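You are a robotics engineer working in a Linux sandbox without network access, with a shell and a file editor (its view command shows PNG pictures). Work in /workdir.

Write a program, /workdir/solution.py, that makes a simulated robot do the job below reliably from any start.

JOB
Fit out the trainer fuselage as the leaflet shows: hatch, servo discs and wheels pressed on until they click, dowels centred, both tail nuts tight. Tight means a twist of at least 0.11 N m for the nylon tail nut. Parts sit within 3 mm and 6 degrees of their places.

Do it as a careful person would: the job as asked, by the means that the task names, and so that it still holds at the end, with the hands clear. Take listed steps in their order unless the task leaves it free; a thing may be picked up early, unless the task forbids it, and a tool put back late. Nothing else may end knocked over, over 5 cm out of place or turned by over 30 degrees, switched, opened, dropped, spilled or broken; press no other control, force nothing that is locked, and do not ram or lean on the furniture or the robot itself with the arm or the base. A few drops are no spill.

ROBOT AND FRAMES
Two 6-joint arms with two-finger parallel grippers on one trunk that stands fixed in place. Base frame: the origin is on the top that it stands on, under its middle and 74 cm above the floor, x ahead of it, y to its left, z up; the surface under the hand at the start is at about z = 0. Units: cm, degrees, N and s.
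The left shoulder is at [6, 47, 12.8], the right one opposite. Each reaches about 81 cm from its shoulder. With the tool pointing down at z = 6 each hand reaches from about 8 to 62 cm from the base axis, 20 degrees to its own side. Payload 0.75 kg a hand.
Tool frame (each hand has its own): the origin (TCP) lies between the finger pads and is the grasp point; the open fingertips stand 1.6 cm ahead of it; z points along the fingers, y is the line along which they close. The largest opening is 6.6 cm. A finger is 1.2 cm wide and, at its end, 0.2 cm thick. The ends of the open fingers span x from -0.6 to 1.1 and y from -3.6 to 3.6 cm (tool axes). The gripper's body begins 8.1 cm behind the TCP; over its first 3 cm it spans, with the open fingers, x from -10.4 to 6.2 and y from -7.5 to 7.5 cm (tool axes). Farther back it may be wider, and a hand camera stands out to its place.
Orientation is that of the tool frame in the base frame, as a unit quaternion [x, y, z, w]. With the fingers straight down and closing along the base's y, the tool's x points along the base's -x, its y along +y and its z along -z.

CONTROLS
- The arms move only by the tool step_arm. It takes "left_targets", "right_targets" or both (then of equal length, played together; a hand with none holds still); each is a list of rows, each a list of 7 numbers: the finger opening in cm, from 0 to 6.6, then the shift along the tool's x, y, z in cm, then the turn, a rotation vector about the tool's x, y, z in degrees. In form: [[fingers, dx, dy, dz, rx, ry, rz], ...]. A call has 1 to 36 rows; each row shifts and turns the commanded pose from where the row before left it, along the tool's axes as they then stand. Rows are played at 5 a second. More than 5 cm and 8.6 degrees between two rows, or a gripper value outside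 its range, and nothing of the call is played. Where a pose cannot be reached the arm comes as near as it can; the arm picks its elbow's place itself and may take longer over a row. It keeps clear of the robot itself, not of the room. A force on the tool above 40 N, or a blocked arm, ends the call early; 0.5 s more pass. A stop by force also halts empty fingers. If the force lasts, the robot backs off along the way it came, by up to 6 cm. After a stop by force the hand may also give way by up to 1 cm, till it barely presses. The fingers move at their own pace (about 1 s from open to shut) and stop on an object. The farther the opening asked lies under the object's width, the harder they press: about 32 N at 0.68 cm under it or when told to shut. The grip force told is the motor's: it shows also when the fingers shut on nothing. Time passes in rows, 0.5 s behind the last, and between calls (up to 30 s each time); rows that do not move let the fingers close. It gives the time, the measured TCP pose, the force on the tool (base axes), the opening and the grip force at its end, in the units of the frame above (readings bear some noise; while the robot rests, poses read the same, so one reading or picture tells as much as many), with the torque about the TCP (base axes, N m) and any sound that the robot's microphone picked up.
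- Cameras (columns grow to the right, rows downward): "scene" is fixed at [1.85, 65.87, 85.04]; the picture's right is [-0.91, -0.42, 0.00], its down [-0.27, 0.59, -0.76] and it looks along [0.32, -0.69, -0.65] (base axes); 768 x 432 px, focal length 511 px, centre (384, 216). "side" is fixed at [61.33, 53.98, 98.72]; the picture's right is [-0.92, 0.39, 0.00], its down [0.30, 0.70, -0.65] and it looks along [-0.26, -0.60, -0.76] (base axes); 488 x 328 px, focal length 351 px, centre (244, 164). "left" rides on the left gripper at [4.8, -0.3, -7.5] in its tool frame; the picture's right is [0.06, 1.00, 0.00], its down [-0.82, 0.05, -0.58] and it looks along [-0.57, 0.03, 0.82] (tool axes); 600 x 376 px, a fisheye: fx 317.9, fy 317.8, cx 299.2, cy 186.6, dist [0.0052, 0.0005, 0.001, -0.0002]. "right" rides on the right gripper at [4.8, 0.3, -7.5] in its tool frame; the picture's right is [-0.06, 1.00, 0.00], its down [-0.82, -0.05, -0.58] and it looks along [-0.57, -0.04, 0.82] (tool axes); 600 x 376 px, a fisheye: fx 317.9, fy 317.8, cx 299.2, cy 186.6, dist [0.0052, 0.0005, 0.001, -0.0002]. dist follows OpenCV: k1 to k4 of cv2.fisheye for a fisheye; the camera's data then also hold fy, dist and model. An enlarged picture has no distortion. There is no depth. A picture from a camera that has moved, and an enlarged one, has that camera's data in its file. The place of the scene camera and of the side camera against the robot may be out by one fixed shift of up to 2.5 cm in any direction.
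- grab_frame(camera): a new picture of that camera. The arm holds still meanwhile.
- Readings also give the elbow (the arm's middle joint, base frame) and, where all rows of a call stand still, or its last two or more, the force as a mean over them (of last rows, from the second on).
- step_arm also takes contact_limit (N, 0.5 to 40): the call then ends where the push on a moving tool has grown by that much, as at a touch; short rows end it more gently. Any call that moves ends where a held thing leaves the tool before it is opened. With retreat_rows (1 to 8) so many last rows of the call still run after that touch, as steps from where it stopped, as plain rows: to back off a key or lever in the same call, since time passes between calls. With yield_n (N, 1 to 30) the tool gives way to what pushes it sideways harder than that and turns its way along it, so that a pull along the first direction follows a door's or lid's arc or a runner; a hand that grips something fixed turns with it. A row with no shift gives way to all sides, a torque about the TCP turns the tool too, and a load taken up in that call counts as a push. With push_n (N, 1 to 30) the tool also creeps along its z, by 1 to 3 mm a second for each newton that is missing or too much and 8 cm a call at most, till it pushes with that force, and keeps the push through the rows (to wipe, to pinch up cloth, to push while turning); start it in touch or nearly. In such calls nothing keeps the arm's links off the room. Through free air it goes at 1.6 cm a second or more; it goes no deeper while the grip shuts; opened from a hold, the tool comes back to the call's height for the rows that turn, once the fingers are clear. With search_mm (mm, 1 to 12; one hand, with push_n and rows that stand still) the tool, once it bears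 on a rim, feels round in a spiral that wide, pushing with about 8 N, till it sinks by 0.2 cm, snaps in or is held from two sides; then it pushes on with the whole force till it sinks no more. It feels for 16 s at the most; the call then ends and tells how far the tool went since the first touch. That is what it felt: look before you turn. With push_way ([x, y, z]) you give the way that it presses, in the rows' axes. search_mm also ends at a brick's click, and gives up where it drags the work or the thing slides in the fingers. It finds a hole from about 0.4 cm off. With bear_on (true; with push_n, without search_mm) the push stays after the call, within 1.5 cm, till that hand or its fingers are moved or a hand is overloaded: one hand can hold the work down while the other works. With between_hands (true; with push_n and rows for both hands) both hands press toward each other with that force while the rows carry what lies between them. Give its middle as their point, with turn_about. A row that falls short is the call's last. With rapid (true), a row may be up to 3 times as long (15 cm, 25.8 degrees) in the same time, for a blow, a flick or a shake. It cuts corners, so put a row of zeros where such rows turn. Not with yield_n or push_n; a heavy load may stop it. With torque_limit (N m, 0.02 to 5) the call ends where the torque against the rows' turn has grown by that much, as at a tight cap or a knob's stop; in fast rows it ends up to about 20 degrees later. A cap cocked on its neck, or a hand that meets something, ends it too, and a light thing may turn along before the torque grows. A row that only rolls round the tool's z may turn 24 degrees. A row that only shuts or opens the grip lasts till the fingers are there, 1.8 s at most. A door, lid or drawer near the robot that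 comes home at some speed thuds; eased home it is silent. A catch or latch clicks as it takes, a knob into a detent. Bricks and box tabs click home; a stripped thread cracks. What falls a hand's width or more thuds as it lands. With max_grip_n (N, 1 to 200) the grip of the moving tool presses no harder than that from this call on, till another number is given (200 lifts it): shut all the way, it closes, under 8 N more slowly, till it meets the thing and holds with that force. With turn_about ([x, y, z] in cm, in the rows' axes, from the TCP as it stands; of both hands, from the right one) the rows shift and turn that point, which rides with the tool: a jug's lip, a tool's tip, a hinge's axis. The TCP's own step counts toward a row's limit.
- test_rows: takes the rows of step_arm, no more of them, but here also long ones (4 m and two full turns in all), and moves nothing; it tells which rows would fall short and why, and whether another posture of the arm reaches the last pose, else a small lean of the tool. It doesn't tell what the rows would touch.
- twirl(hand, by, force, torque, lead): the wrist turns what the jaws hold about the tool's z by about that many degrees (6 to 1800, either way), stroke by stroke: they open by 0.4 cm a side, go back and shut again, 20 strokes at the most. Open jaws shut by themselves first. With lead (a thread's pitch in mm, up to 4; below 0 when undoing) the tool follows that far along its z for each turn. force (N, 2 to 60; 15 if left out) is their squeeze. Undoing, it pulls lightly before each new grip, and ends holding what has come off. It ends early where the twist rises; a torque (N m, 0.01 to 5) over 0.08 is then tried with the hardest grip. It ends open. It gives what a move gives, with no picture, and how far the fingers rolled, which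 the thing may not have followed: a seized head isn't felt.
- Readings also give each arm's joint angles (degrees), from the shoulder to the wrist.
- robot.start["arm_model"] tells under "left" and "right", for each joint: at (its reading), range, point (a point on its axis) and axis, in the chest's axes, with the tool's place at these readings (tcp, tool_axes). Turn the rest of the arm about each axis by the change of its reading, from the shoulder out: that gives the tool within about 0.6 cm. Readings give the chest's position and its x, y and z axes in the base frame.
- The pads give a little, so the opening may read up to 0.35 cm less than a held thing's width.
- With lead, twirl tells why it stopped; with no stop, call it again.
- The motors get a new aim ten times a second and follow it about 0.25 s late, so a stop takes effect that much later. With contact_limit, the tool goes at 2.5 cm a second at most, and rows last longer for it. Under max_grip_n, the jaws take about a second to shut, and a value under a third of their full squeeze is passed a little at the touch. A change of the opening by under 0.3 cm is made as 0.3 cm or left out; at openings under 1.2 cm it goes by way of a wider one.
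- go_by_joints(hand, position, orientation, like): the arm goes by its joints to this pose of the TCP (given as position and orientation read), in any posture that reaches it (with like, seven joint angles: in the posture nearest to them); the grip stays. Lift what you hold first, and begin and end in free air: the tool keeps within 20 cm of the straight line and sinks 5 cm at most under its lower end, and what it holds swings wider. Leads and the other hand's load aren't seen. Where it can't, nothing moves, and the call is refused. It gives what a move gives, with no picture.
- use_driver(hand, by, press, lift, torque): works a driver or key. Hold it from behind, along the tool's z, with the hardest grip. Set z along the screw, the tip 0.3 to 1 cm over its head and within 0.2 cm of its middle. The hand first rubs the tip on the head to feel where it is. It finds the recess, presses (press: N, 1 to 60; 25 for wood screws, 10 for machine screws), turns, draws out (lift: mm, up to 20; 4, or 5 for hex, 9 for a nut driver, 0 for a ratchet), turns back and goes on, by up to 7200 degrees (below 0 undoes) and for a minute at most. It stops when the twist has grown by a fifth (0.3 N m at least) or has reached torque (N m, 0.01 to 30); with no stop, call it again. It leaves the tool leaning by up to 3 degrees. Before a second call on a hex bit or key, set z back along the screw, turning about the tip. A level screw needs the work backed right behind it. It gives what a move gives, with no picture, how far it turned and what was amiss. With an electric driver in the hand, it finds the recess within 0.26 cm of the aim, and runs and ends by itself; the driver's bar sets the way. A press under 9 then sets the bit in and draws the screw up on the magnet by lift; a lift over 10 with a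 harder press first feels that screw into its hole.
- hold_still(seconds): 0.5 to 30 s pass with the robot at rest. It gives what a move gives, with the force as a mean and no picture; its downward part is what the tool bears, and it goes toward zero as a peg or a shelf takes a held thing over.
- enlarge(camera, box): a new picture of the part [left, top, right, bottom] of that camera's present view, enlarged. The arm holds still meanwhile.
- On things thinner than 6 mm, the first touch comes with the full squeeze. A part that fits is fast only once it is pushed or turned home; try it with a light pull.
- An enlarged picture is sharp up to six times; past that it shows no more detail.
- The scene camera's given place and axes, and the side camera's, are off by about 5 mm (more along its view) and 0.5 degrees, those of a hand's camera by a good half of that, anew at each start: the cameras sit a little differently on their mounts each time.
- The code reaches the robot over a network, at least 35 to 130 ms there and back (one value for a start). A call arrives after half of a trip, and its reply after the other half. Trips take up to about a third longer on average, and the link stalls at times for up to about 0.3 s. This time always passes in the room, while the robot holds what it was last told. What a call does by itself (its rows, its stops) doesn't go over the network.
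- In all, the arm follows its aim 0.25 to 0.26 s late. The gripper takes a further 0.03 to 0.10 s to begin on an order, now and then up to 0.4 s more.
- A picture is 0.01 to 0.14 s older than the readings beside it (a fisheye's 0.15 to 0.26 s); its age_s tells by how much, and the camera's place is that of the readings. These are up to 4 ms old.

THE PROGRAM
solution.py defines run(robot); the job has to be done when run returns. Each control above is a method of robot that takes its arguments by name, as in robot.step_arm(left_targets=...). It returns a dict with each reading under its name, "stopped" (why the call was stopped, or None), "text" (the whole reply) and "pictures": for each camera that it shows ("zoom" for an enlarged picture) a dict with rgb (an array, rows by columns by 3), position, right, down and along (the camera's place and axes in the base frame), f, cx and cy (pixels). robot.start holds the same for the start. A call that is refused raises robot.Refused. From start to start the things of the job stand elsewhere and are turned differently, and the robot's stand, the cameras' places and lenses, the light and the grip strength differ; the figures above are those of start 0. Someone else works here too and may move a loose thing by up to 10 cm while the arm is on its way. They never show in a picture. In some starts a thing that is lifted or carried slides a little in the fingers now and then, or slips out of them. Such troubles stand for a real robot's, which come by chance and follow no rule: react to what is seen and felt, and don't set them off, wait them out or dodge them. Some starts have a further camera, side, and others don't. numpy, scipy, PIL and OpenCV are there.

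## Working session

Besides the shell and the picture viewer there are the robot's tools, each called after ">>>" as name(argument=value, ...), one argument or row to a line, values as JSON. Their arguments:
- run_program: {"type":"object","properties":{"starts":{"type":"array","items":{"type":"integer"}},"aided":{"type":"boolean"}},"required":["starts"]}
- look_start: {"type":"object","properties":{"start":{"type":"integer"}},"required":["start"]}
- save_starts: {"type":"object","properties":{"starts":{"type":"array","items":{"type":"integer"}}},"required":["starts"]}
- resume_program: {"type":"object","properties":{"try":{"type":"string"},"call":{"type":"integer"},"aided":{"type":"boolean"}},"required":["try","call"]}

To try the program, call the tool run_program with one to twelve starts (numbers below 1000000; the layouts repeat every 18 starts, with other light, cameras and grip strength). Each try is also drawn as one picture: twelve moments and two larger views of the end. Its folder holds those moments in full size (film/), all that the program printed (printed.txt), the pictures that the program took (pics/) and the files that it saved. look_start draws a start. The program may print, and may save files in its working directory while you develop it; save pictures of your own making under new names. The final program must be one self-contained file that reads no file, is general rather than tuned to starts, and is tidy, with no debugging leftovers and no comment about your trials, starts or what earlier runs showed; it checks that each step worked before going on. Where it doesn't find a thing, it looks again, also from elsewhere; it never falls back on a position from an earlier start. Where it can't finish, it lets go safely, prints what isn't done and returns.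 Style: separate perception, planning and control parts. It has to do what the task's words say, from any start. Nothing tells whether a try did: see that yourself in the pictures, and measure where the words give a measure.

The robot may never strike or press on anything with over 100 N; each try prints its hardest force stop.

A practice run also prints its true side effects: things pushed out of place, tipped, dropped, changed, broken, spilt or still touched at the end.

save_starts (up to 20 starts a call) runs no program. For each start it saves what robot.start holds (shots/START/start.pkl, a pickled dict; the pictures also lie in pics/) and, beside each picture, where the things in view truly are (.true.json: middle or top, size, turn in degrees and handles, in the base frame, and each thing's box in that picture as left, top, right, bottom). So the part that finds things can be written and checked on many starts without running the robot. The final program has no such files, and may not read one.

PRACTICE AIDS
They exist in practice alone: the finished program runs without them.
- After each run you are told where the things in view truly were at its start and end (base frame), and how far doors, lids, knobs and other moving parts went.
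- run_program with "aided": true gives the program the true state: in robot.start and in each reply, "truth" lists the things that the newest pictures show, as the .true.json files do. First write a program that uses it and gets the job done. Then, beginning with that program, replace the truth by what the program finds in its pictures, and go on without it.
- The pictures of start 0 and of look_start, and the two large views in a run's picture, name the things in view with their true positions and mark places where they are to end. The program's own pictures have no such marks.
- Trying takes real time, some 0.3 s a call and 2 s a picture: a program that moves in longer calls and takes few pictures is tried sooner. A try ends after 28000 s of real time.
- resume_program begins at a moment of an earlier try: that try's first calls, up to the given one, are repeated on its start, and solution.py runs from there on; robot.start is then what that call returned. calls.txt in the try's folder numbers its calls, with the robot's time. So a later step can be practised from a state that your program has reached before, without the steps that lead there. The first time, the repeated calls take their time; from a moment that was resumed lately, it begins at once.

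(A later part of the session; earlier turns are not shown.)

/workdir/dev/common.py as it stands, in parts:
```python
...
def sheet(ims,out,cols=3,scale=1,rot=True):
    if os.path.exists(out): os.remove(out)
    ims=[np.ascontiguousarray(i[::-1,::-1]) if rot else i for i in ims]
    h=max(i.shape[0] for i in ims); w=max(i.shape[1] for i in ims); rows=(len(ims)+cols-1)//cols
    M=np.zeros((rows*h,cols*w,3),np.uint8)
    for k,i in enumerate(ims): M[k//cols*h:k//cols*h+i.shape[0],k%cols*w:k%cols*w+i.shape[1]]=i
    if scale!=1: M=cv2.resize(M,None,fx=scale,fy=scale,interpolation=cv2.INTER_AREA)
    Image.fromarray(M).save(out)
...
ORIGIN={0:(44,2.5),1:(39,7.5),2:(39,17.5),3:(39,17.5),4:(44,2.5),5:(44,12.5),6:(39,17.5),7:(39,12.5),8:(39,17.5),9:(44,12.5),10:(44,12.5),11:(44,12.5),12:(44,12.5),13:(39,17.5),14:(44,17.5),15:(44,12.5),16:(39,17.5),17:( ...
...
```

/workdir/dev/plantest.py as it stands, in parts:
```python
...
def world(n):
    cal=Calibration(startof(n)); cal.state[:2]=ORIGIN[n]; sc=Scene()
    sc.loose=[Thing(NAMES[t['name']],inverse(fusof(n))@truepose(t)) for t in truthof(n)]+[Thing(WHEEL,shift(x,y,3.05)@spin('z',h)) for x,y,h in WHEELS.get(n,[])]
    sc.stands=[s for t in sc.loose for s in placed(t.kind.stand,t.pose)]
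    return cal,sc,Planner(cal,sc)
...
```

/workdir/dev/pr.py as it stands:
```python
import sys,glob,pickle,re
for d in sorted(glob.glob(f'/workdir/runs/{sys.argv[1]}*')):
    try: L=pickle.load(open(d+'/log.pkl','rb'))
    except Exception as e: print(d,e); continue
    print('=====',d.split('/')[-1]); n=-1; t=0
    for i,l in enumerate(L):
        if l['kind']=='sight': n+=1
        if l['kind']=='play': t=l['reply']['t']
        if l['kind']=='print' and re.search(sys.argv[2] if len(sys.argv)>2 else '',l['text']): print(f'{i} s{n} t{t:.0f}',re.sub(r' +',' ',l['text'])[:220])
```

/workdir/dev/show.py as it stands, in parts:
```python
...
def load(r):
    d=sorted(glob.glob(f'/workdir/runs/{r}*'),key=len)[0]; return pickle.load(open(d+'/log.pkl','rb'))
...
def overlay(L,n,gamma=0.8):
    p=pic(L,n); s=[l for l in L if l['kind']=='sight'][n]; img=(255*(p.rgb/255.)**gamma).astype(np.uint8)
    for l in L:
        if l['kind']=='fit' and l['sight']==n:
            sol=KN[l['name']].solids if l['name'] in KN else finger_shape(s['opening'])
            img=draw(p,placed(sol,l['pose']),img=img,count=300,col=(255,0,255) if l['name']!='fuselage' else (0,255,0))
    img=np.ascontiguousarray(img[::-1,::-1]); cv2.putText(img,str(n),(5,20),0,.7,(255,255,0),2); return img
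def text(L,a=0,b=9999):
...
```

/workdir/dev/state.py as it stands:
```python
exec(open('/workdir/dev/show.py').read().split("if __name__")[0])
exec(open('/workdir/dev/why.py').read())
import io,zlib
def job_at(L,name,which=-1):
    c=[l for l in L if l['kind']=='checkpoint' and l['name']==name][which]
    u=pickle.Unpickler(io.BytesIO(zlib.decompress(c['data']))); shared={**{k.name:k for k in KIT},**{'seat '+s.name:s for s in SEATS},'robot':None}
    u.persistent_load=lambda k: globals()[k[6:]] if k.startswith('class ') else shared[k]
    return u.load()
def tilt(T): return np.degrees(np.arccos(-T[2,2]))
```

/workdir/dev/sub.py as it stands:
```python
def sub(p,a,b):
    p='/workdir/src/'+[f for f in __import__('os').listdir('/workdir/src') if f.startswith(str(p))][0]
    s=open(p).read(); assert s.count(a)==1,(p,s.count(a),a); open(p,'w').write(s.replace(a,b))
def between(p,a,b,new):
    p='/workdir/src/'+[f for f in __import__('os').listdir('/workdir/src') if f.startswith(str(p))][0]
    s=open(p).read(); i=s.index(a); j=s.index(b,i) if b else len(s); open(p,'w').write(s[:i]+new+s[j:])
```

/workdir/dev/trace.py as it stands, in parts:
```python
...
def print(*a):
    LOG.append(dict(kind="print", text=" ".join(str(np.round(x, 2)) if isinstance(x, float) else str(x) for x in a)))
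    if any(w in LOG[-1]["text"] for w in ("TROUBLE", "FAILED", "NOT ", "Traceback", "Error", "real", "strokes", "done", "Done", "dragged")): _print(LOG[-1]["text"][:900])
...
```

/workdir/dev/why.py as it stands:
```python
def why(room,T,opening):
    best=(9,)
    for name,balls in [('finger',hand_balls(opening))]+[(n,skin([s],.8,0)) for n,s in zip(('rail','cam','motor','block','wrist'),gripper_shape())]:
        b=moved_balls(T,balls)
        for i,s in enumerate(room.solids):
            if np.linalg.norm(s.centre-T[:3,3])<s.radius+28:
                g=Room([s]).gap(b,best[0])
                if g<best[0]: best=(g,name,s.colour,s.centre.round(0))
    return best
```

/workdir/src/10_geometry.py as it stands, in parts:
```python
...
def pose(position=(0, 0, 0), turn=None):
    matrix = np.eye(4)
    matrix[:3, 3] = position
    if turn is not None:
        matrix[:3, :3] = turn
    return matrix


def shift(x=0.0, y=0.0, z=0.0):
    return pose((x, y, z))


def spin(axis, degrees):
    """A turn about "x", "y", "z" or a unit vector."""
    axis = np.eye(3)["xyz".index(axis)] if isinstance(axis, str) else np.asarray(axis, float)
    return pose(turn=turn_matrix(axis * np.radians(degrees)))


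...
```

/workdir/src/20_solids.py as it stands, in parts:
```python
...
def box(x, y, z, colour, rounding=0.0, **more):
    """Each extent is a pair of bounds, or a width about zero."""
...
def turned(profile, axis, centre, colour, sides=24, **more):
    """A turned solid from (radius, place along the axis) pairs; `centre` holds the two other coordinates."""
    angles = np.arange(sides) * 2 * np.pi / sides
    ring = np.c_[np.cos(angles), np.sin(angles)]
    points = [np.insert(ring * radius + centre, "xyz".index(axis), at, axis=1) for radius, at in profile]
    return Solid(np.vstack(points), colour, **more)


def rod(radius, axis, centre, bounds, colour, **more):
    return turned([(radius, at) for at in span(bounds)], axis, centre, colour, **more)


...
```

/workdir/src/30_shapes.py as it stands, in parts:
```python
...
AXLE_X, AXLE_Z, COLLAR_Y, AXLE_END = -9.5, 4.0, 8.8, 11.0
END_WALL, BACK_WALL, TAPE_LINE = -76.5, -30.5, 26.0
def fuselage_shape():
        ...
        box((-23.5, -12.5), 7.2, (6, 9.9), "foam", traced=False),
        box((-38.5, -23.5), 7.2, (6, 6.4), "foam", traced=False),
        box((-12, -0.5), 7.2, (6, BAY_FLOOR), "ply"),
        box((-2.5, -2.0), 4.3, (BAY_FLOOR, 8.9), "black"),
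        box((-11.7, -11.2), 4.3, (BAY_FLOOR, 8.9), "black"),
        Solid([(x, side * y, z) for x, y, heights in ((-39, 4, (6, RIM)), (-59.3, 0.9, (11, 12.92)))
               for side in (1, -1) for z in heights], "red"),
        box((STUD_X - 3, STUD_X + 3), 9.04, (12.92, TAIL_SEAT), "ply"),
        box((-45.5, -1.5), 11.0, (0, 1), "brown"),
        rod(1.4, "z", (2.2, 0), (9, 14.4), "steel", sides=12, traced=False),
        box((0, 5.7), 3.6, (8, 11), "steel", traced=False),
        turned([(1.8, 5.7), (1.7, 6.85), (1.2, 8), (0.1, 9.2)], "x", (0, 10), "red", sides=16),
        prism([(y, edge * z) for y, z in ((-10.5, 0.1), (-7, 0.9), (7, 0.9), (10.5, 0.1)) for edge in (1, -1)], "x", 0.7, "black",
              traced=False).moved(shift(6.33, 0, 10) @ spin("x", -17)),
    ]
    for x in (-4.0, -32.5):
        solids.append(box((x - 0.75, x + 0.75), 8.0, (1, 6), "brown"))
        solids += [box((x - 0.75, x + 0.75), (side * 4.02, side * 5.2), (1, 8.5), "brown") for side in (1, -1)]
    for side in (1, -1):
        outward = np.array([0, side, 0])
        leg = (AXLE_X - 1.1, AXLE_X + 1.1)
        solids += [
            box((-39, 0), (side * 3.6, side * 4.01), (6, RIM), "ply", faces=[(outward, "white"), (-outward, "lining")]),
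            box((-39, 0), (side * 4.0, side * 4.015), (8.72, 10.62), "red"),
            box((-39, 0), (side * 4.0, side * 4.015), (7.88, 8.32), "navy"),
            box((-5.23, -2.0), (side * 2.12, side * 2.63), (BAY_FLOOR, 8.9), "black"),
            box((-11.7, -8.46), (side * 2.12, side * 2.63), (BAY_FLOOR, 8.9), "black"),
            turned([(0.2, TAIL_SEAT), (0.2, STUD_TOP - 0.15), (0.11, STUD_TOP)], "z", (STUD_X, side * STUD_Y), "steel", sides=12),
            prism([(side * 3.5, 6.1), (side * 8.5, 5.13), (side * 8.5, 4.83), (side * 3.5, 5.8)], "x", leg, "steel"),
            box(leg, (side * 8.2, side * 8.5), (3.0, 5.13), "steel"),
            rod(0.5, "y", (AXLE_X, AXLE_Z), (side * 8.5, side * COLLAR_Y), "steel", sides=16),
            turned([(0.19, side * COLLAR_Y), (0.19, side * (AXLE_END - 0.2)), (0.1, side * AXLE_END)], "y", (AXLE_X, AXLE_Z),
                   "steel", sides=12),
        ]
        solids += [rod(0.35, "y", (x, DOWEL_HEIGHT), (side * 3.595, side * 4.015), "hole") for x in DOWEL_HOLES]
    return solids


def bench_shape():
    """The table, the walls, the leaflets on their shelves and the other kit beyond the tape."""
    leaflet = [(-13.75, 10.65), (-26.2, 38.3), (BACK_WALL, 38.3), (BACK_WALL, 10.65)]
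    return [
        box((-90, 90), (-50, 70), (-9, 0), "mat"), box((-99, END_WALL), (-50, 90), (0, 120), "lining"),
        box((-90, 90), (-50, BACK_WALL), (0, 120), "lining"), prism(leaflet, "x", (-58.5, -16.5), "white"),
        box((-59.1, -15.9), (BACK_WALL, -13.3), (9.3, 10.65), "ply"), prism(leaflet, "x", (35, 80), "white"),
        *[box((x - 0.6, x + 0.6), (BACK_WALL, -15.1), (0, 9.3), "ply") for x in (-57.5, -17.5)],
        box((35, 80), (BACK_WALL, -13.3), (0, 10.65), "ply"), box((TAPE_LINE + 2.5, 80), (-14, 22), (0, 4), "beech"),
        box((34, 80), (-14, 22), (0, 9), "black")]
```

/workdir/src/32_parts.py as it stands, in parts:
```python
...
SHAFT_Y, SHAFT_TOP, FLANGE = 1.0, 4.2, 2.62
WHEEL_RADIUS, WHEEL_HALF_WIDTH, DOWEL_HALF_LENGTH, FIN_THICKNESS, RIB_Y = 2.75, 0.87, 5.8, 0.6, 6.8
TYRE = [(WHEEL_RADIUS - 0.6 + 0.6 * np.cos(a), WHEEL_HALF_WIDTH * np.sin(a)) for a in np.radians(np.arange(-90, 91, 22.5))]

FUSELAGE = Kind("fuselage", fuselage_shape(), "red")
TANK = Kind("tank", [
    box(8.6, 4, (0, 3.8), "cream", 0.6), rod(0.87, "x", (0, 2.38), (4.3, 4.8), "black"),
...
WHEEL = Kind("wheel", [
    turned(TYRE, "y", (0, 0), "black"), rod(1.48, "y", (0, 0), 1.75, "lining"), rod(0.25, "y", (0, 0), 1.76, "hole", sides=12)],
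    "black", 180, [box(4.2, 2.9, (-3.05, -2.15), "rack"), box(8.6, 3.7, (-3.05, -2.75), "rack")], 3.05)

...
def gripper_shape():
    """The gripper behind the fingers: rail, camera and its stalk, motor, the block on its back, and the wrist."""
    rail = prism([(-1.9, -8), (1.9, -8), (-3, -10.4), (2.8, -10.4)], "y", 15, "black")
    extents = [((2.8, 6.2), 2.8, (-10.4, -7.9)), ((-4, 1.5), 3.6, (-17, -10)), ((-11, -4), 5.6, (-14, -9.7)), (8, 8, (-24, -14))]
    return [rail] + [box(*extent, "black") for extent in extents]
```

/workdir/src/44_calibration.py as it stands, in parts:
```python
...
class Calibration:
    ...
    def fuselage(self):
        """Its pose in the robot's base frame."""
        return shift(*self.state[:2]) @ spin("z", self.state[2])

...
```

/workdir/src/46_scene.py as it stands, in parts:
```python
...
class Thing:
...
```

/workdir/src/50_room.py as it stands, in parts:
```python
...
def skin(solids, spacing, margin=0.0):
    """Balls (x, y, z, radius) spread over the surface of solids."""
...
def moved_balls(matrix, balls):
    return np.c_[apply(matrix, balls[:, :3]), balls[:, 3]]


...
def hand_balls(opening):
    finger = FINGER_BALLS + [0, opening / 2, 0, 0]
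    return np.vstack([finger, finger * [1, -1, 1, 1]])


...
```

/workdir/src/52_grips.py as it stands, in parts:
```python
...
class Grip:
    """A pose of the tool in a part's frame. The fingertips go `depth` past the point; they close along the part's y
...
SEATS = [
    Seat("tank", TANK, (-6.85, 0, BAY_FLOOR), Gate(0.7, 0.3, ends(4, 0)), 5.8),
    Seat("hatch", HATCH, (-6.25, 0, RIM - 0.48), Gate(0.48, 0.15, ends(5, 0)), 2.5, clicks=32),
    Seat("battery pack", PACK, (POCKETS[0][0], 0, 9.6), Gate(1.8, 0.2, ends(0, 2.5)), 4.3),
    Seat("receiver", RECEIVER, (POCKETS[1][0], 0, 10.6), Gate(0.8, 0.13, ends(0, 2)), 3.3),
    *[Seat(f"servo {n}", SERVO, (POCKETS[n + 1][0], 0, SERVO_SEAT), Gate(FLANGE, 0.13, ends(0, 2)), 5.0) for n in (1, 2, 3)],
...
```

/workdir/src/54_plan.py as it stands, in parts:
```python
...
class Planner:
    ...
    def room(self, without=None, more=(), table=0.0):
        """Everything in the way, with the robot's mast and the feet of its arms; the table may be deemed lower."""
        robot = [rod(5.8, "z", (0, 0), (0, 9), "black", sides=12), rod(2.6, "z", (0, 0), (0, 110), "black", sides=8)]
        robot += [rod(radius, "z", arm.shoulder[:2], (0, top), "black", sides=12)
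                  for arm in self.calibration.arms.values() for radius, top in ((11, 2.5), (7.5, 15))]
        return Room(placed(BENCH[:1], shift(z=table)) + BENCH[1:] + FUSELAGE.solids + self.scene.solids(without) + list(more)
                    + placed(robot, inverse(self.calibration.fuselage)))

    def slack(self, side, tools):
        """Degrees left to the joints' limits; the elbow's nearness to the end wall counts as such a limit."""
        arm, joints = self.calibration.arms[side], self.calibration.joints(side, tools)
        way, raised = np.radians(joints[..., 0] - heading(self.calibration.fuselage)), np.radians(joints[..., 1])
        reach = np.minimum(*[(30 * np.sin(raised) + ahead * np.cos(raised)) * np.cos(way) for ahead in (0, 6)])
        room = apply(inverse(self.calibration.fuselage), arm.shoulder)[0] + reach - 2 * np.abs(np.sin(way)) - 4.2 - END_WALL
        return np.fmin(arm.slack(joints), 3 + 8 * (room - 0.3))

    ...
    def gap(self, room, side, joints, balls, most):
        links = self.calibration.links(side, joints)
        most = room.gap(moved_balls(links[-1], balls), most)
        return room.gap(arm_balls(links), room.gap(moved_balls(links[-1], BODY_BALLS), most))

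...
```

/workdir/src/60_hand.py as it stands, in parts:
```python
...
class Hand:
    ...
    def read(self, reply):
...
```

```bash
cd /workdir; cat dev/sub.py; python - <<'E'
exec(open('dev/sub.py').read())
sub(30,'box((-45.5, -1.5), 11.0, (0, 1), "brown")','box((-45.5, -1.5), 10.95, (0, 0.8), "brown")')
sub(30,'8.0, (1, 6), "brown"','8.0, (0.8, 6), "brown"')
sub(30,'(side * 4.02, side * 5.2), (1, 8.5)','(side * 4.02, side * 5.19), (0.8, 8.48)')
sub(30,'[(side * 3.5, 6.1), (side * 8.5, 5.13), (side * 8.5, 4.83), (side * 3.5, 5.8)]','[(side * 3.5, 6.08), (side * 8.5, 5.11), (side * 8.5, 4.8), (side * 3.5, 5.77)]')
sub(30,'(3.0, 5.13), "steel"','(2.99, 5.11), "steel"')
sub(30,'rod(0.5, "y"','rod(0.47, "y"')
sub(30,'(AXLE_END - 0.2)), (0.1, side','(AXLE_END - 0.15)), (0.11, side')
sub(30,'box((-59.1, -15.9), (BACK_WALL','box((-59.1, -15.85), (BACK_WALL')
sub(32,'= 2.75, 0.87, 5.8','= 2.697, 0.845, 5.8')
between(32,'TYRE = ','\nFUSELAGE = Kind','TYRE = [(radius, side * y) for radius, y in ((WHEEL_RADIUS, 0), (2.61, 0.46), (2.34, 0.76), (2.07, WHEEL_HALF_WIDTH)) for side in (1, -1)]\n')
sub(32,'turned(TYRE, "y", (0, 0), "black"), rod(1.48, "y", (0, 0), 1.75, "lining"), rod(0.25, "y", (0, 0), 1.76, "hole", sides=12)]','turned(TYRE, "y", (0, 0), "black", sides=36), rod(1.43, "y", (0, 0), 1.7, "lining"), rod(0.25, "y", (0, 0), 1.71, "hole", sides=12)]')
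sub(32,'[box(4.2, 2.9, (-3.05, -2.15), "rack"), box(8.6, 3.7, (-3.05, -2.75), "rack")], 3.05)','[box(4.2, 2.9, (-3.07, -2.15), "rack"), box(8.6, 3.7, (-3.07, -2.75), "rack")], 3.07)')
sub(32,'((-11, -4), 5.6, (-14, -9.7))','((-10.6, -4), 4.8, (-14, -9.7))')
E
sed -n 17,24p src/32_parts.py
cat > dev/wheelkeys.py <<'E'
exec(open('/workdir/dev/plantest.py').read().split("\nif __name__")[0])
BODY0=skin(gripper_shape(),0.6,0)
seat=SEATS[16]
def tool(before,t,r,depth,aside,flip=180): return seat.before(before)@seat.pose@spin('y',r)@spin('z',flip)@Grip((0,0,0),90,t,5.4,depth,aside=aside).tool
for n,side in ((0,'right'),(0,'left'),(5,'left'),(14,'left'),(1,'left'),(1,'right'),(7,'left'),(2,'left')):
    cal,sc,pl=world(n); sc.loose=[]; sc.stands=[]; sc.fitted=[Thing(s.kind,s.pose) for s in (SEATS[1],SEATS[10],SEATS[11],SEATS[12],SEATS[13])]; room=pl.room()
    print(ORIGIN[n],side)
    for name,before,op,depth,aside in (('clear',2.7,5.2,.6,.6),('entry',2.2,5.2,.6,.6),('half',1.2,5.2,.6,.6),('home',0,5.2,.6,.6),('home',0,5.2,.4,.7),('shove0',2.75,4.5,.6,.6),('shove1',1.35,4.5,.6,.6)):
        res=[]; F=hand_balls(op)
        for t in np.arange(-8,18,1.):
            rs=np.arange(-24,0,1.) if side=='right' else np.arange(0,60,2.)
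            Ts=np.array([tool(before,t,r,depth,aside) for r in rs]); sl=pl.slack(side,Ts)
            for r,T,s in zip(rs,Ts,sl):
                if s>-4:
                    g1=room.gap(moved_balls(T,BODY0),1); g2=room.gap(moved_balls(T,F),1)
                    res.append((min(g1-.1,g2,(s+4)/40),g1,g2,s+12,t,r))
        res.sort(key=lambda r:-r[0])
        print('  ',name,*(['body %.2f finger %.2f fold %.0f tilt %d roll %d'%res[0][1:]] if res else ['none']),flush=True)
E
time python dev/wheelkeys.py
```

```text
def sub(p,a,b):
    p='/workdir/src/'+[f for f in __import__('os').listdir('/workdir/src') if f.startswith(str(p))][0]
    s=open(p).read(); assert s.count(a)==1,(p,s.count(a),a); open(p,'w').write(s.replace(a,b))
def between(p,a,b,new):
    p='/workdir/src/'+[f for f in __import__('os').listdir('/workdir/src') if f.startswith(str(p))][0]
    s=open(p).read(); i=s.index(a); j=s.index(b,i) if b else len(s); open(p,'w').write(s[:i]+new+s[j:])
    return [(x, side * y) for x, y in outline for side in (1, -1)]


def bore(radius, centre, top):
    return rod(radius, "z", centre, (top - 0.1, top + 0.004), "hole", sides=16)


SHAFT_Y, SHAFT_TOP, FLANGE = 1.0, 4.2, 2.62
(44, 2.5) right
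   clear body 0.19 finger 0.09 fold 10 tilt 14 roll -7
   entry body 0.14 finger -0.00 fold 11 tilt 12 roll -8
   half body 0.21 finger 0.11 fold 15 tilt 6 roll -13
   home body -0.12 finger 0.30 fold 14 tilt -2 roll -19
   home body 0.00 finger 0.34 fold 9 tilt -1 roll -17
   shove0 body 0.42 finger 0.14 fold 16 tilt 13 roll -10
   shove1 body 0.29 finger 0.10 fold 13 tilt 6 roll -13
(44, 2.5) left
   clear body -0.17 finger 1.00 fold 15 tilt 10 roll 58
   entry body -0.16 finger 1.00 fold 11 tilt 17 roll 42
   half body -0.13 finger 1.00 fold 12 tilt 14 roll 42
   home body -0.10 finger 1.00 fold 15 tilt 8 roll 46
   home body -0.16 finger 1.00 fold 17 tilt 10 roll 44
   shove0 body -0.17 finger 1.00 fold 15 tilt 10 roll 58
   shove1 body -0.13 finger 1.00 fold 14 tilt 15 roll 42
(44, 12.5) left
   clear body 0.66 finger 1.00 fold 31 tilt 11 roll 38
   entry body 0.70 finger 1.00 fold 30 tilt 8 roll 40
   half body 0.65 finger 1.00 fold 29 tilt 3 roll 44
   home body 0.66 finger 1.00 fold 26 tilt -4 roll 44
   home body 0.61 finger 1.00 fold 27 tilt -3 roll 44
   shove0 body 0.70 finger 1.00 fold 31 tilt 11 roll 38
   shove1 body 0.80 finger 1.00 fold 29 tilt 3 roll 44
(44, 17.5) left
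   clear body 0.84 finger 1.00 fold 36 tilt 10 roll 36
   entry body 0.87 finger 1.00 fold 36 tilt 7 roll 40
   half body 0.81 finger 1.00 fold 35 tilt 2 roll 44
   home body 0.77 finger 1.00 fold 32 tilt -5 roll 44
   home body 0.77 finger 1.00 fold 32 tilt -4 roll 44
   shove0 body 0.81 finger 1.00 fold 37 tilt 10 roll 38
   shove1 body 0.80 finger 1.00 fold 35 tilt 3 roll 44
(39, 7.5) left
   clear body 0.80 finger 1.00 fold 33 tilt 10 roll 38
   entry body 0.72 finger 1.00 fold 33 tilt 6 roll 44
   half body 0.81 finger 1.00 fold 32 tilt 2 roll 44
   home body 0.66 finger 1.00 fold 30 tilt -4 roll 44
   home body 0.77 finger 1.00 fold 30 tilt -4 roll 44
   shove0 body 0.81 finger 1.00 fold 33 tilt 10 roll 38
   shove1 body 0.80 finger 1.00 fold 32 tilt 3 roll 44
(39, 7.5) right
   clear body 0.19 finger 0.09 fold 15 tilt 14 roll -7
   entry body 0.14 finger 0.10 fold 12 tilt 12 roll -7
   half body 0.21 finger 0.11 fold 22 tilt 6 roll -13
   home body 0.16 finger 0.44 fold 12 tilt -1 roll -14
   home body 0.26 finger 0.34 fold 11 tilt -1 roll -14
   shove0 body 0.42 finger 0.24 fold 18 tilt 13 roll -9
   shove1 body 0.29 finger 0.10 fold 20 tilt 6 roll -13
(39, 12.5) left
   clear body 0.92 finger 1.00 fold 39 tilt 9 roll 38
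   entry body 0.89 finger 1.00 fold 39 tilt 7 roll 38
   half body 1.00 finger 1.00 fold 38 tilt 1 roll 42
   home body 0.83 finger 1.00 fold 36 tilt -5 roll 42
   home body 0.94 finger 1.00 fold 36 tilt -5 roll 42
   shove0 body 0.89 finger 1.00 fold 39 tilt 10 roll 36
   shove1 body 0.99 finger 1.00 fold 38 tilt 2 roll 42
(39, 17.5) left
   clear body 1.00 finger 1.00 fold 44 tilt 8 roll 34
   entry body 1.00 finger 1.00 fold 44 tilt 6 roll 38
   half body 1.00 finger 1.00 fold 43 tilt 1 roll 42
   home body 0.99 finger 1.00 fold 40 tilt -6 roll 42
   home body 0.94 finger 1.00 fold 41 tilt -5 roll 42
   shove0 body 1.00 finger 1.00 fold 44 tilt 9 roll 32
   shove1 body 0.99 finger 1.00 fold 43 tilt 2 roll 42
real	0m42.800s
user	0m42.812s
sys	0m0.156s
```

```bash
cd /workdir; cat > dev/wheelkeys2.py <<'E'
exec(open('/workdir/dev/plantest.py').read().split("\nif __name__")[0])
from scipy.optimize import minimize
PARTS=[skin([s],0.4,0) for s in gripper_shape()]; BODY0=np.vstack(PARTS)
seat=SEATS[16]
def tool(before,t,r,y,depth,aside): return seat.before(before)@seat.pose@spin('y',r)@spin('z',180+y)@Grip((0,0,0),90,t,5.4,depth,aside=aside).tool
cal,sc,pl=world(0); sc.loose=[]; sc.stands=[]; sc.fitted=[Thing(s.kind,s.pose) for s in (SEATS[1],SEATS[10])]; room=pl.room()
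arm=cal.arms['right']
def reach(T):
    B=cal.fuselage@T; return 60.59-np.linalg.norm(B[:3,3]-19.97*B[:3,2]-arm.shoulder)
for depth,aside in ((.6,.6),(.35,.6),(.35,.75),(.6,.3)):
  print(depth,aside)
  for name,before,op,x0,ymax in (('clear',2.7,5.2,(14,-7,0),8),('entry',2.2,5.2,(12,-8,0),6),('half',1.2,5.2,(6,-13,0),4),('home',0,5.2,(-1,-17,0),4),('shove0',2.75,4.5,(13,-10,0),4),('shove1',1.35,4.5,(6,-13,0),4)):
    F=hand_balls(op)
    def parts(x):
        T=tool(before,*x,depth,aside); return room.gap(moved_balls(T,BODY0),1),room.gap(moved_balls(T,F),1),reach(T)
    def f(x):
        a,b,c=parts(x); return -min(a,b,c-.2)+max(abs(x[2])-ymax,0)
    best=min((minimize(f,np.array(x0)+d,method='Nelder-Mead',options=dict(initial_simplex=np.array(x0)+d+np.vstack([np.zeros(3),2*np.eye(3)]),xatol=.05,fatol=.003)) for d in ([0,0,3],[0,0,-3],[-1,-2,0])),key=lambda r:r.fun)
    a,b,c=parts(best.x); print('  ',name,'body %.2f finger %.2f reach %.2f fold %.0f'%(a,b,c,2*np.degrees(np.arccos(min(1,1-c/60.59)))),best.x,flush=True)
E
time python dev/wheelkeys2.py
```

```text
0.6 0.6
   clear body 0.24 finger 0.24 reach 0.44 fold 14 [13.45 -7.14  7.39]
   entry body 0.17 finger 0.17 reach 0.38 fold 13 [11.34 -8.25  5.95]
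   half body 0.30 finger 0.29 reach 0.59 fold 16 [  5.25 -14.56  -2.25]
   home body 0.03 finger 0.74 reach 0.24 fold 10 [ -0.33 -15.79  -2.38]
   shove0 body 0.38 finger 0.38 reach 0.58 fold 16 [13.19 -8.88  4.  ]
   shove1 body 0.26 finger 0.26 reach 0.74 fold 18 [  6.2  -14.59  -2.19]
0.35 0.6
   clear body 0.24 finger 0.24 reach 0.44 fold 14 [13.64 -6.95  6.41]
   entry body 0.16 finger 0.16 reach 0.36 fold 12 [11.47 -7.94  5.93]
   half body 0.15 finger 0.15 reach 0.39 fold 13 [  4.16 -15.03  -2.22]
   home body 0.11 finger 0.11 reach 0.35 fold 12 [ -2.05 -18.92   2.07]
   shove0 body 0.37 finger 0.37 reach 0.57 fold 16 [13.33 -8.55  3.96]
   shove1 body 0.15 finger 0.15 reach 0.35 fold 12 [  6.93 -11.38   3.49]
0.35 0.75
   clear body 0.25 finger 0.25 reach 0.45 fold 14 [14.32 -6.74  5.77]
   entry body 0.18 finger 0.18 reach 0.38 fold 13 [12.04 -7.79  5.99]
   half body 0.12 finger 0.12 reach 0.58 fold 16 [  5.09 -15.2   -1.91]
   home body 0.09 finger 0.64 reach 0.29 fold 11 [  0.24 -15.88  -2.1 ]
   shove0 body 0.38 finger 0.38 reach 0.60 fold 16 [13.98 -8.37  3.95]
   shove1 body 0.18 finger 0.18 reach 0.38 fold 13 [  7.61 -11.14   3.74]
0.6 0.3
   clear body 0.20 finger 0.20 reach 0.40 fold 13 [12.09 -7.82  6.67]
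   entry body 0.12 finger 0.12 reach 0.32 fold 12 [ 9.93 -8.79  5.94]
   half body 0.24 finger 0.42 reach 0.49 fold 15 [  3.84 -14.88  -2.49]
   home body 0.01 finger 0.27 reach 0.21 fold 10 [ -3.76 -19.45   1.2 ]
   shove0 body 0.33 finger 0.33 reach 0.54 fold 15 [11.86 -9.36  3.91]
   shove1 body 0.29 finger 0.33 reach 0.49 fold 15 [  4.45 -14.62  -2.44]
real	0m20.156s
user	0m20.219s
sys	0m0.091s
```

```bash
cd /workdir; python dev/show.py 026_start11 546 572 | cut -c1-250;  python dev/show.py 026_start11 614 636 | cut -c1-250; python dev/show.py 026_start14 100 123 | cut -c1-250
```

```text
546   homed [ 0.01 -0.02 -0.  ]
547   homed [-0.01 -0.22  0.03]
548 >> right wheel try 0 miss [-0.02 -0.07  0.03]
549   homed [ 0.03 -0.59  0.01]
550 t485.2 l enter/wiggle/push n11  tip [-10.37 -11.52   3.13] lag [ 1.34  1.59  1.49  0.89 -0.37  0.11] --+--+ F [-1.3  3.5 -3.7] o5.14  
551   homed [-0.11  0.06 -0.03]
552 >> wiggled [-0.11  0.76 -0.02]
554   fit s72 wheel q0.81 n363 s0.1 d [ 0.  0. -0.] [ 0.18 -0.29 -0.06]
555   fit s72 wheel q0.80 n358 s0.1 d [ 0.  0. -0.] [ 0.15 -0.21 -0.07]
556   fit s72 fuselage q0.50 n912 s2.6 d [0.03 0.03 0.04] [ 0.09  0.07 -0.18]
557 t487.4 l advance/stroke/follow n2  tip [-10.29 -10.97   3.1 ] lag [ 0.23  2.44  0.35  0.35  0.   -0.29] --+--+ F [14.5 -9.3 -2.9] o5.14  
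558 >> right wheel short 1.09 
559 t488.4 l carry_out/let_go/set_fingers n1  tip [-10.34 -10.92   3.25] lag [ 0.19  2.27  0.45  0.27 -0.    0.04] --+--+ F [14.2 -9.6 -1.5] o6.24  
560 t490.2 l shove/slide/follow n6  tip [ -9.96 -12.66   3.56] lag [-0.31  0.77  0.69  0.72  0.26 -0.38] ++--++ F [-12.9   7.7   1.3] o6.24  
561 t491.1 l let_go/shove/set_fingers n1  tip [-10.   -12.62   3.51] lag [-0.32  0.68  1.05  0.48  0.03 -0.03] ++--++ F [-12.6   6.7   0.9] o4.54  
562 >> shove from [ 0.04 -1.3   0.1 ] 4.54
563 t492.9 l shove/stroke/follow n6  tip [-10.08 -11.43   3.49] lag [ 0.33  2.49 -0.05  0.39  0.37 -0.46] --+--+ F [13.5 -9.  -2.3] o4.54  
564 >> shoved 1.45 1.09 [-0.05 -0.11  0.08] 
565 t496.2 l press/wiggle/push n11  tip [-10.13 -11.07   3.28] lag [ 3.31  1.84  0.67  1.05 -0.92 -0.08] --+--+ F [11.8  0.1 -0.7] o4.93  
566 >> press 0.45 [-0.09  0.34 -0.13] [11.8, 0.1, -0.7] 
567 t499.0 l press/wiggle/push n11  tip [-10.15 -10.96   3.3 ] lag [ 5.24  1.63  0.52  1.39 -1.34 -0.13] --+--+ F [19.6 -1.4  0.1] o4.93  
568 >> press 0.72 [-0.11  0.46 -0.1 ] [19.6, -1.4, 0.1] 
569 t501.3 l press/wiggle/push n11  tip [-10.11 -10.9    3.29] lag [ 7.25  1.48  0.18  2.05 -1.72 -0.34] --+--+ F [ 2.9 -2.2  0.2] o4.93 stopped in row 9 (left hand): the arm was blocked; the commanded pose is now the measured one snap
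570 >> press stopped 1 stopped in row 9 (left hand): the arm was blocked; the commanded pose is now the measured one [-0.08  0.51 -0.11] snap
571 t502.5 l shove/press/push n3  tip [-10.1  -10.9    3.31] lag [-0.02  1.92  1.19  0.5   0.41 -0.34] --+--+ F [ 5.6 -4.3 -9.3] o4.93  
614   homed [-0.03  0.02  0.02]
615   homed [-0.06  0.06  0.01]
616 >> left wheel try 0 miss [-0.07 -0.09  0.  ]
617   homed [-0.05  0.34 -0.12]
618 t542.4 l enter/wiggle/push n11  tip [-9.37 10.32  2.83] lag [-0.98  1.06  0.66 -0.52 -0.35  0.11] ++--++ F [-1.9 -2.5 -1.7] o5.15  
619   homed [ 0.1  -0.44 -0.13]
620 >> wiggled [ 0.1  -1.14 -0.13]
622   fit s79 wheel q0.78 n393 s0.4 d [-0.    0.   -0.01] [-0.   -1.01  0.02]
623   fit s79 wheel q0.78 n394 s0.3 d [-0.    0.   -0.01] [ 0.   -0.71  0.03]
624   fit s79 fuselage q0.75 n343 s3.0 d [ 0.02  0.12 -0.01] [ 0.07  0.01 -0.07]
625 t544.9 l advance/stroke/follow n4  tip [-9.4   9.46  2.83] lag [-0.35  0.57  1.27 -0.09  0.01 -0.53] ++--++ F [-6.1  9.   0.2] o5.15  
626 >> left wheel short 0.11 
627 t547.7 l press/wiggle/push n11  tip [-9.37  9.38  2.83] lag [-3.48  0.89  1.3  -2.02  0.65 -0.22] ++--++ F [-15.6   7.9  -0.8] o5.15  
628 >> press 0.45 [ 0.08 -0.07 -0.12] [-15.6, 7.9, -0.8] 
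629 t550.5 l press/wiggle/push n11  tip [-9.37  9.29  2.75] lag [-5.46  1.12  1.41 -2.98  0.88 -0.19] ++--++ F [-18.9   3.9   0.5] o5.15  snap
630 >> press 0.72 [ 0.07 -0.17 -0.21] [-18.9, 3.9, 0.5] snap
631 t551.6 l carry_out/press/push n3  tip [-9.43  9.29  2.76] lag [-0.13  0.95  0.72 -0.04  0.06 -0.13] ++--++ F [-0.5 -1.1  4.1] o5.15  
632 t552.6 l carry_out/let_go/set_fingers n1  tip [-9.42  9.27  2.82] lag [-0.11  0.92  0.66 -0.04  0.15 -0.1 ] ++--++ F [-5.   8.3 -0.5] o6.24  
633 t554.8 l back_off/slide/follow n8  tip [-9.69  9.47  8.83] lag [ 0.35  2.01  1.23 -0.01 -0.22 -0.14] ----++ F [ 0.3  0.4 -3.6] o6.24  
635   fit s80 fuselage q0.90 n340 s1.4 d [0.03 0.03 0.04] [0.09 0.   0.07]
100 >> right wheel try 1 miss [-0.03 -0.09 -0.04]
101   homed [-0.04 -0.19 -0.12]
103   fit s18 wheel q0.80 n356 s0.1 d [ 0.  0. -0.] [-0.02 -0.12 -0.03]
104   fit s18 wheel q0.81 n351 s0.1 d [-0. -0. -0.] [-0.01 -0.12 -0.04]
105   fit s18 fuselage q0.44 n906 s1.8 d [ 0.02  0.04 -0.02] [-0.04  0.   -0.11]
106 t140.6 l advance/stroke/follow n3  tip [-10.04 -11.17   2.8 ] lag [ 0.44  2.26  0.84  0.04 -0.35 -0.14] --+--+ F [13.6 -8.3 -2.4] o5.12  
107 >> right wheel short 1.28 
108 t141.5 l carry_out/let_go/set_fingers n1  tip [-10.22 -11.1    3.02] lag [ 0.28  2.16  0.66  0.02 -0.27 -0.13] --+--+ F [11.7 -8.6 -1.1] o6.22  
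109 t143.3 l shove/slide/follow n6  tip [ -9.97 -13.04   3.53] lag [-0.32  1.03  0.21  0.51  0.36 -0.18] ++--++ F [-1.7  0.2 -0.1] o6.22  
110 t144.4 l let_go/shove/set_fingers n1  tip [-10.02 -13.1    3.52] lag [-0.33  1.12  0.1   0.48  0.21 -0.27] ++--++ F [ 4.6 -2.9  2.1] o4.52  
111 >> shove from [-0.12 -1.77  0.21] 4.52
112 t146.4 l shove/stroke/follow n7  tip [ -9.87 -11.68   3.46] lag [ 0.45  2.34  0.1   0.44  0.21 -0.14] --+--+ F [12.9 -7.8  0.5] o4.52  
113 >> shoved 1.45 1.28 [ 0.03 -0.35  0.15] 
114 t149.2 l press/wiggle/push n11  tip [-10.09 -11.29   3.64] lag [ 2.99  1.35  0.79  1.   -1.22  0.35] --+--+ F [ 3.5  4.9 -5.3] o4.49  
115 >> press 0.45 [-0.18  0.14  0.33] [3.5, 4.9, -5.3] 
116 t151.9 l press/wiggle/push n11  tip [-10.14 -11.18   3.72] lag [ 4.65  1.21  0.32  1.63 -1.45  0.83] --+--+ F [ 6.   6.5 -5.6] o4.54  
117 >> press 0.72 [-0.23  0.24  0.41] [6.0, 6.5, -5.6] 
118 t154.7 l press/wiggle/push n11  tip [-10.18 -11.13   3.71] lag [ 6.43  1.09 -0.    2.16 -1.97  1.14] --+--+ F [19.6  3.1 -1.1] o4.55  
119 >> press 1 [-0.27  0.29  0.4 ] [19.6, 3.1, -1.1] 
120 t156.0 l shove/press/push n3  tip [-10.08 -11.39   4.19] lag [ 0.1   1.16  1.06  0.22 -0.07  0.15] --+--+ F [-2.   1.2  0. ] o4.47  
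121 t157.4 l shove/slide/follow n4  tip [ -9.93 -12.23   3.52] lag [-0.28  0.64  1.03  0.04 -0.11  0.3 ] ++-++- F [-10.6   6.5  -0.1] o4.47  
122 t159.6 l back_off/slide/follow n8  tip [ -6.81 -12.35   8.82] lag [-0.29  2.29  0.19  0.3   0.06 -0.33] +-++++ F [11.8 -6.7 -0.5] o4.47  
```

```bash
cd /workdir; cat > dev/wheelkeys3.py <<'E'
exec(open('/workdir/dev/wheelkeys2.py').read().split("\nfor depth,aside")[0])
depth,aside=.6,.6
def opt(before,op,x0,ymax,lift=0):
    F=hand_balls(op)
    def parts(x):
        T=shift(z=lift)@tool(before,*x,depth,aside); return room.gap(moved_balls(T,BODY0),1),room.gap(moved_balls(T,F),1),reach(T)
    def f(x):
        a,b,c=parts(x); return -min(a,b,c-.2)+max(abs(x[2])-ymax,0)
    best=min((minimize(f,np.array(x0)+d,method='Nelder-Mead',options=dict(initial_simplex=np.array(x0)+d+np.vstack([np.zeros(3),2*np.eye(3)]),xatol=.05,fatol=.003)) for d in ([0,0,3],[0,0,-3],[-1,-2,0],[1,2,2])),key=lambda r:r.fun)
    a,b,c=parts(best.x); print('  d',before,'op',op,'lift',lift,'body %.2f finger %.2f reach %.2f fold %.0f'%(a,b,c,2*np.degrees(np.arccos(min(1,1-c/60.59)))),best.x,flush=True)
for d in (0,.3,.6,.9,1.2,1.5,1.8,2.2,2.5): opt(d,5.2,(5.3*d-.5,-16+3*d,0),1+2.5*d)
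for d in (.6,.9,1.2,1.5,1.8): opt(d,5.65,(5.3*d-.5,-16+3*d,0),10)
for lift in (.7,1.4,2.2,3.2,4.5): opt(2.5,5.2,(13+lift,-7,5),10,lift)
for lift in (0,.7,1.4,2.2,3.2,4.5): opt(1.8,4.4,(9+lift,-9,2),10,lift)
E
time python dev/wheelkeys3.py
```

```text
  d 0 op 5.2 lift 0 body 0.01 finger 0.65 reach 0.21 fold 9 [  0.01 -15.25  -0.89]
  d 0.3 op 5.2 lift 0 body 0.09 finger 0.59 reach 0.29 fold 11 [  1.23 -15.13  -1.72]
  d 0.6 op 5.2 lift 0 body 0.17 finger 0.52 reach 0.37 fold 13 [  2.41 -15.04  -2.46]
  d 0.9 op 5.2 lift 0 body 0.24 finger 0.41 reach 0.45 fold 14 [  3.77 -14.74  -2.5 ]
  d 1.2 op 5.2 lift 0 body 0.29 finger 0.29 reach 0.60 fold 16 [  5.29 -14.57  -2.23]
  d 1.5 op 5.2 lift 0 body 0.23 finger 0.23 reach 0.89 fold 20 [  7.04 -14.71  -2.06]
  d 1.8 op 5.2 lift 0 body 0.17 finger 0.17 reach 1.27 fold 24 [  9.03 -14.92  -1.65]
  d 2.2 op 5.2 lift 0 body 0.18 finger 0.18 reach 0.38 fold 13 [11.27 -8.3   6.38]
  d 2.5 op 5.2 lift 0 body 0.22 finger 0.22 reach 0.42 fold 14 [12.52 -7.76  6.64]
  d 0.6 op 5.65 lift 0 body 0.17 finger 0.54 reach 0.37 fold 13 [  2.37 -15.11  -2.67]
  d 0.9 op 5.65 lift 0 body 0.25 finger 0.42 reach 0.45 fold 14 [  3.76 -14.74  -2.53]
  d 1.2 op 5.65 lift 0 body 0.31 finger 0.31 reach 0.52 fold 15 [  5.2  -14.32  -2.44]
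  d 1.5 op 5.65 lift 0 body 0.26 finger 0.26 reach 0.89 fold 20 [  7.18 -14.54  -2.11]
  d 1.8 op 5.65 lift 0 body 0.20 finger 0.20 reach 1.08 fold 22 [  8.75 -14.5   -2.26]
  d 2.5 op 5.2 lift 0.7 body 0.28 finger 0.28 reach 0.48 fold 14 [13.47 -7.21  7.36]
  d 2.5 op 5.2 lift 1.4 body 0.32 finger 0.32 reach 0.52 fold 15 [13.89 -7.68  6.13]
  d 2.5 op 5.2 lift 2.2 body 0.53 finger 0.53 reach 0.73 fold 18 [13.4  -9.4   9.98]
  d 2.5 op 5.2 lift 3.2 body 0.80 finger 0.80 reach 1.00 fold 21 [15.34 -8.87  9.95]
  d 2.5 op 5.2 lift 4.5 body 1.00 finger 1.00 reach 1.44 fold 25 [19.5 -7.   8. ]
  d 1.8 op 4.4 lift 0 body 0.26 finger 0.26 reach 0.46 fold 14 [  8.98 -10.78   3.08]
  d 1.8 op 4.4 lift 0.7 body 0.28 finger 0.28 reach 0.48 fold 14 [  9.42 -10.82   3.82]
  d 1.8 op 4.4 lift 1.4 body 0.33 finger 0.33 reach 0.53 fold 15 [  8.26 -12.68   9.46]
  d 1.8 op 4.4 lift 2.2 body 0.57 finger 0.57 reach 0.77 fold 18 [  9.66 -12.68   7.93]
  d 1.8 op 4.4 lift 3.2 body 0.96 finger 0.96 reach 1.16 fold 22 [ 11.61 -12.55   9.38]
  d 1.8 op 4.4 lift 4.5 body 1.00 finger 1.00 reach 1.36 fold 24 [ 14.83 -11.     6.33]
real	0m25.841s
user	0m25.774s
sys	0m0.146s
```

```bash
cd /workdir; python dev/pr.py 026_start6 | cut -c1-230 | head -20; python dev/pr.py 026_start8 'nudg|dragg|tailplane' | cut -c1-230; python dev/pr.py 026_start1 'nudg|dragg|tailplane' | head -12| cut -c1-230; python - <<'E'
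exec(open('dev/state.py').read())
L=load('026_start6')
i=[k for k,l in enumerate(L) if l['kind']=='print' and 'nudging' in l['text']][0]
text(L,i-12,i+10)
ns=[l['number'] for l in L[i-16:i+12] if l['kind']=='sight']; print(ns)
ims=[overlay(L,n) for n in ns][-2:]
fs=sorted(glob.glob('runs/026_start6/film/*')); print(fs)
sheet(ims+[np.array(Image.open(fs[-1]).convert('RGB'))],'/workdir/v/a.png',3,1,rot=False)
E
```

```text
===== 026_start6
49 s11 t104 tail nut grip miss [-0.06 0.04 0.01] width -0.2 tilt 9.94 right 28.6
66 s14 t118 spot try 0 miss [ 0.03 0.02 -0.1 ]
67 s14 t118 spot short -0.1 
73 s15 t126 spot seen 0.83 short -0.14 aside 0.07 angle 0.63
83 s16 t144 tail nut grip miss [-0.03 -0.01 -0.06] width -0.18 tilt 9.3 right 29.7
102 s19 t152 spot try 0 miss [-0.24 0.04 -0.18]
103 s19 t152 spot short -0.18 
109 s20 t160 spot seen 0.67 short 0.13 aside 0.23 angle 5.75
118 s21 t173 nudging [-71.31 5.2 1.79] -6.38 [-74.47 15.31 3.25] [-0.56 0.22 -0.8 ] [-0.01 -0.03 0. ]
125 s22 t185 tailplane FAILED it is not where it was
127 s22 t192 real 594 cpu 73
===== 026_start8
81 s16 t138 nudging [-69.51 8.12 1.8 ] -6.27 [-72.82 17.94 3.28] [-0.49 0.36 -0.79] [-0.01 -0.04 0.04]
88 s17 t148 dragged to [-68.69 7.69 1.82] -10.6 due [-68.47 7.93 1.8 ] -15.14
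98 s18 t161 tailplane grip miss [-0.07 -0.03 -0.09] width -0.08 tilt 0.34 right 32.9
114 s21 t167 tailplane try 0 miss [-0.09 -0.05 -0.02]
133 s24 t176 tailplane try 1 miss [ 0.06 -0.08 -0.14]
140 s25 t185 tailplane short 0.13 
146 s26 t188 tailplane seen 0.99 short 0.16 aside 0.09 angle 0.2
===== 026_start1
329 s11 t115 nudging [-71.22 14.78 1.79] 5.5 [-74.52 4.74 3.31] [-0.57 -0.22 -0.79] [0.04 0.02 0.02]
336 s12 t126 dragged to [-70.39 15.3 1.78] 16.59 due [-69.8 15.07 1.79] 17.78
345 s13 t136 nudging [-70.33 15.18 1.75] 15.97 [-71.32 4.7 3.52] [-0.22 -0.14 -0.97] [ 0. 0.04 -0.01]
352 s14 t146 dragged to [-69.18 16. 1.77] 24.71 due [-69.35 15.55 1.74] 24.83
362 s15 t158 tailplane grip miss [-0.03 -0.08 -0.09] width -0.12 tilt 15.28 right 33.0
378 s18 t165 tailplane try 0 miss [ 0.09 -0.02 -0.06]
390 s20 t176 tailplane short -0.05 
396 s21 t178 tailplane seen 0.96 short 0.13 aside 0.09 angle 0.43
===== 026_start10
===== 026_start11
===== 026_start12
107   fit s20 fuselage q0.00 n0 s0.0 d [-0.  0.  0.] [0. 0. 0.]
108   fit s20 tail nut q0.67 n88 s2.6 d [-0.1   0.03  0.3 ] [-2.08 -5.17 -0.03]
109 >> spot seen 0.67 short 0.13 aside 0.23 angle 5.75
110 t170.0 r go/travel/follow n32  tip [-75.53  15.68   5.25] lag [ 0.33 -0.01  0.31  0.23 -0.41  0.67] -++--- F [1.3 1.2 2.5] o3.02  
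112   fit s21 tailplane q0.94 n240 s1.9 d [-0.05  0.02 -0.05] [-0.11 -0.62 -0.15]
113 t172.6 r go/travel/follow n2  tip [-75.48  15.7    5.16] lag [ 0.68  0.77  0.28 -0.12 -0.15  0.67] --++-- F [ 3.9  1.8 -1.9] o0.0  
114   homed [ 0.2  -0.25  0.06]
115   homed [ 0.11 -0.07  0.07]
116   homed [-0.02 -0.02 -0.02]
117   homed [-0.01 -0.03  0.  ]
118 >> nudging [-71.31   5.2    1.79] -6.38 [-74.47  15.31   3.25] [-0.56  0.22 -0.8 ] [-0.01 -0.03  0.  ]
119 t180.5 r make_room/stroke/follow n19  tip [-70.46  15.11   2.18] lag [-0.38  0.18  0.6   0.12 -0.24 -0.42] ++-+++ F [-3.5 -2.1  0.8] o0.0  
120 t182.2 r make_room/stroke/follow n5  tip [-71.81  15.26   2.14] lag [ 0.22  0.82 -0.07  0.17 -0.23  0.2 ] --+--- F [ 3.9  2.  -2.2] o0.0  
121 t183.8 r make_room/slide/follow n5  tip [-71.78  15.35   6.05] lag [ 0.37  1.06  0.92  0.04 -0.22  0.75] ---++- F [ 0.4  0.1 -3. ] o0.0  
122 t185.0 r fit_part/make_room/set_fingers n1  tip [-71.72  15.27   6.15] lag [ 0.34  0.66  0.85  0.21 -0.3   0.64] ---++- F [-1.8 -1.1 -2. ] o3.0  
124   fit s22 tailplane q0.46 n261 s6.7 d [ 1.77  0.82 -0.09] [-0.08  0.33 17.07]
125 >> tailplane FAILED it is not where it was
126 t192.3 r go/travel/follow n20  tip [-58.39  12.42  28.1 ] lag [-0.04  0.05  1.09 -0.09 -0.04  0.55] ++--+- F [-2.3 -1.2 -3.7] o3.0  
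127 >> real 594 cpu 73
[20, 21, 22]
['runs/026_start6/film/00_0s.png', 'runs/026_start6/film/01_16s.png', 'runs/026_start6/film/02_26s.png', 'runs/026_start6/film/03_40s.png', 'runs/026_start6/film/04_53s.png', 'runs/026_start6/film/05_99s.png', 'runs/026_start6/film/06_105s.png', 'runs/026_start6/film/07_122s.png', 'runs/026_start6/film/08_146s.png', 'runs/026_start6/film/09_170s.png', 'runs/026_start6/film/10_181s.png', 'runs/026_start6/film/11_192s.png']
```

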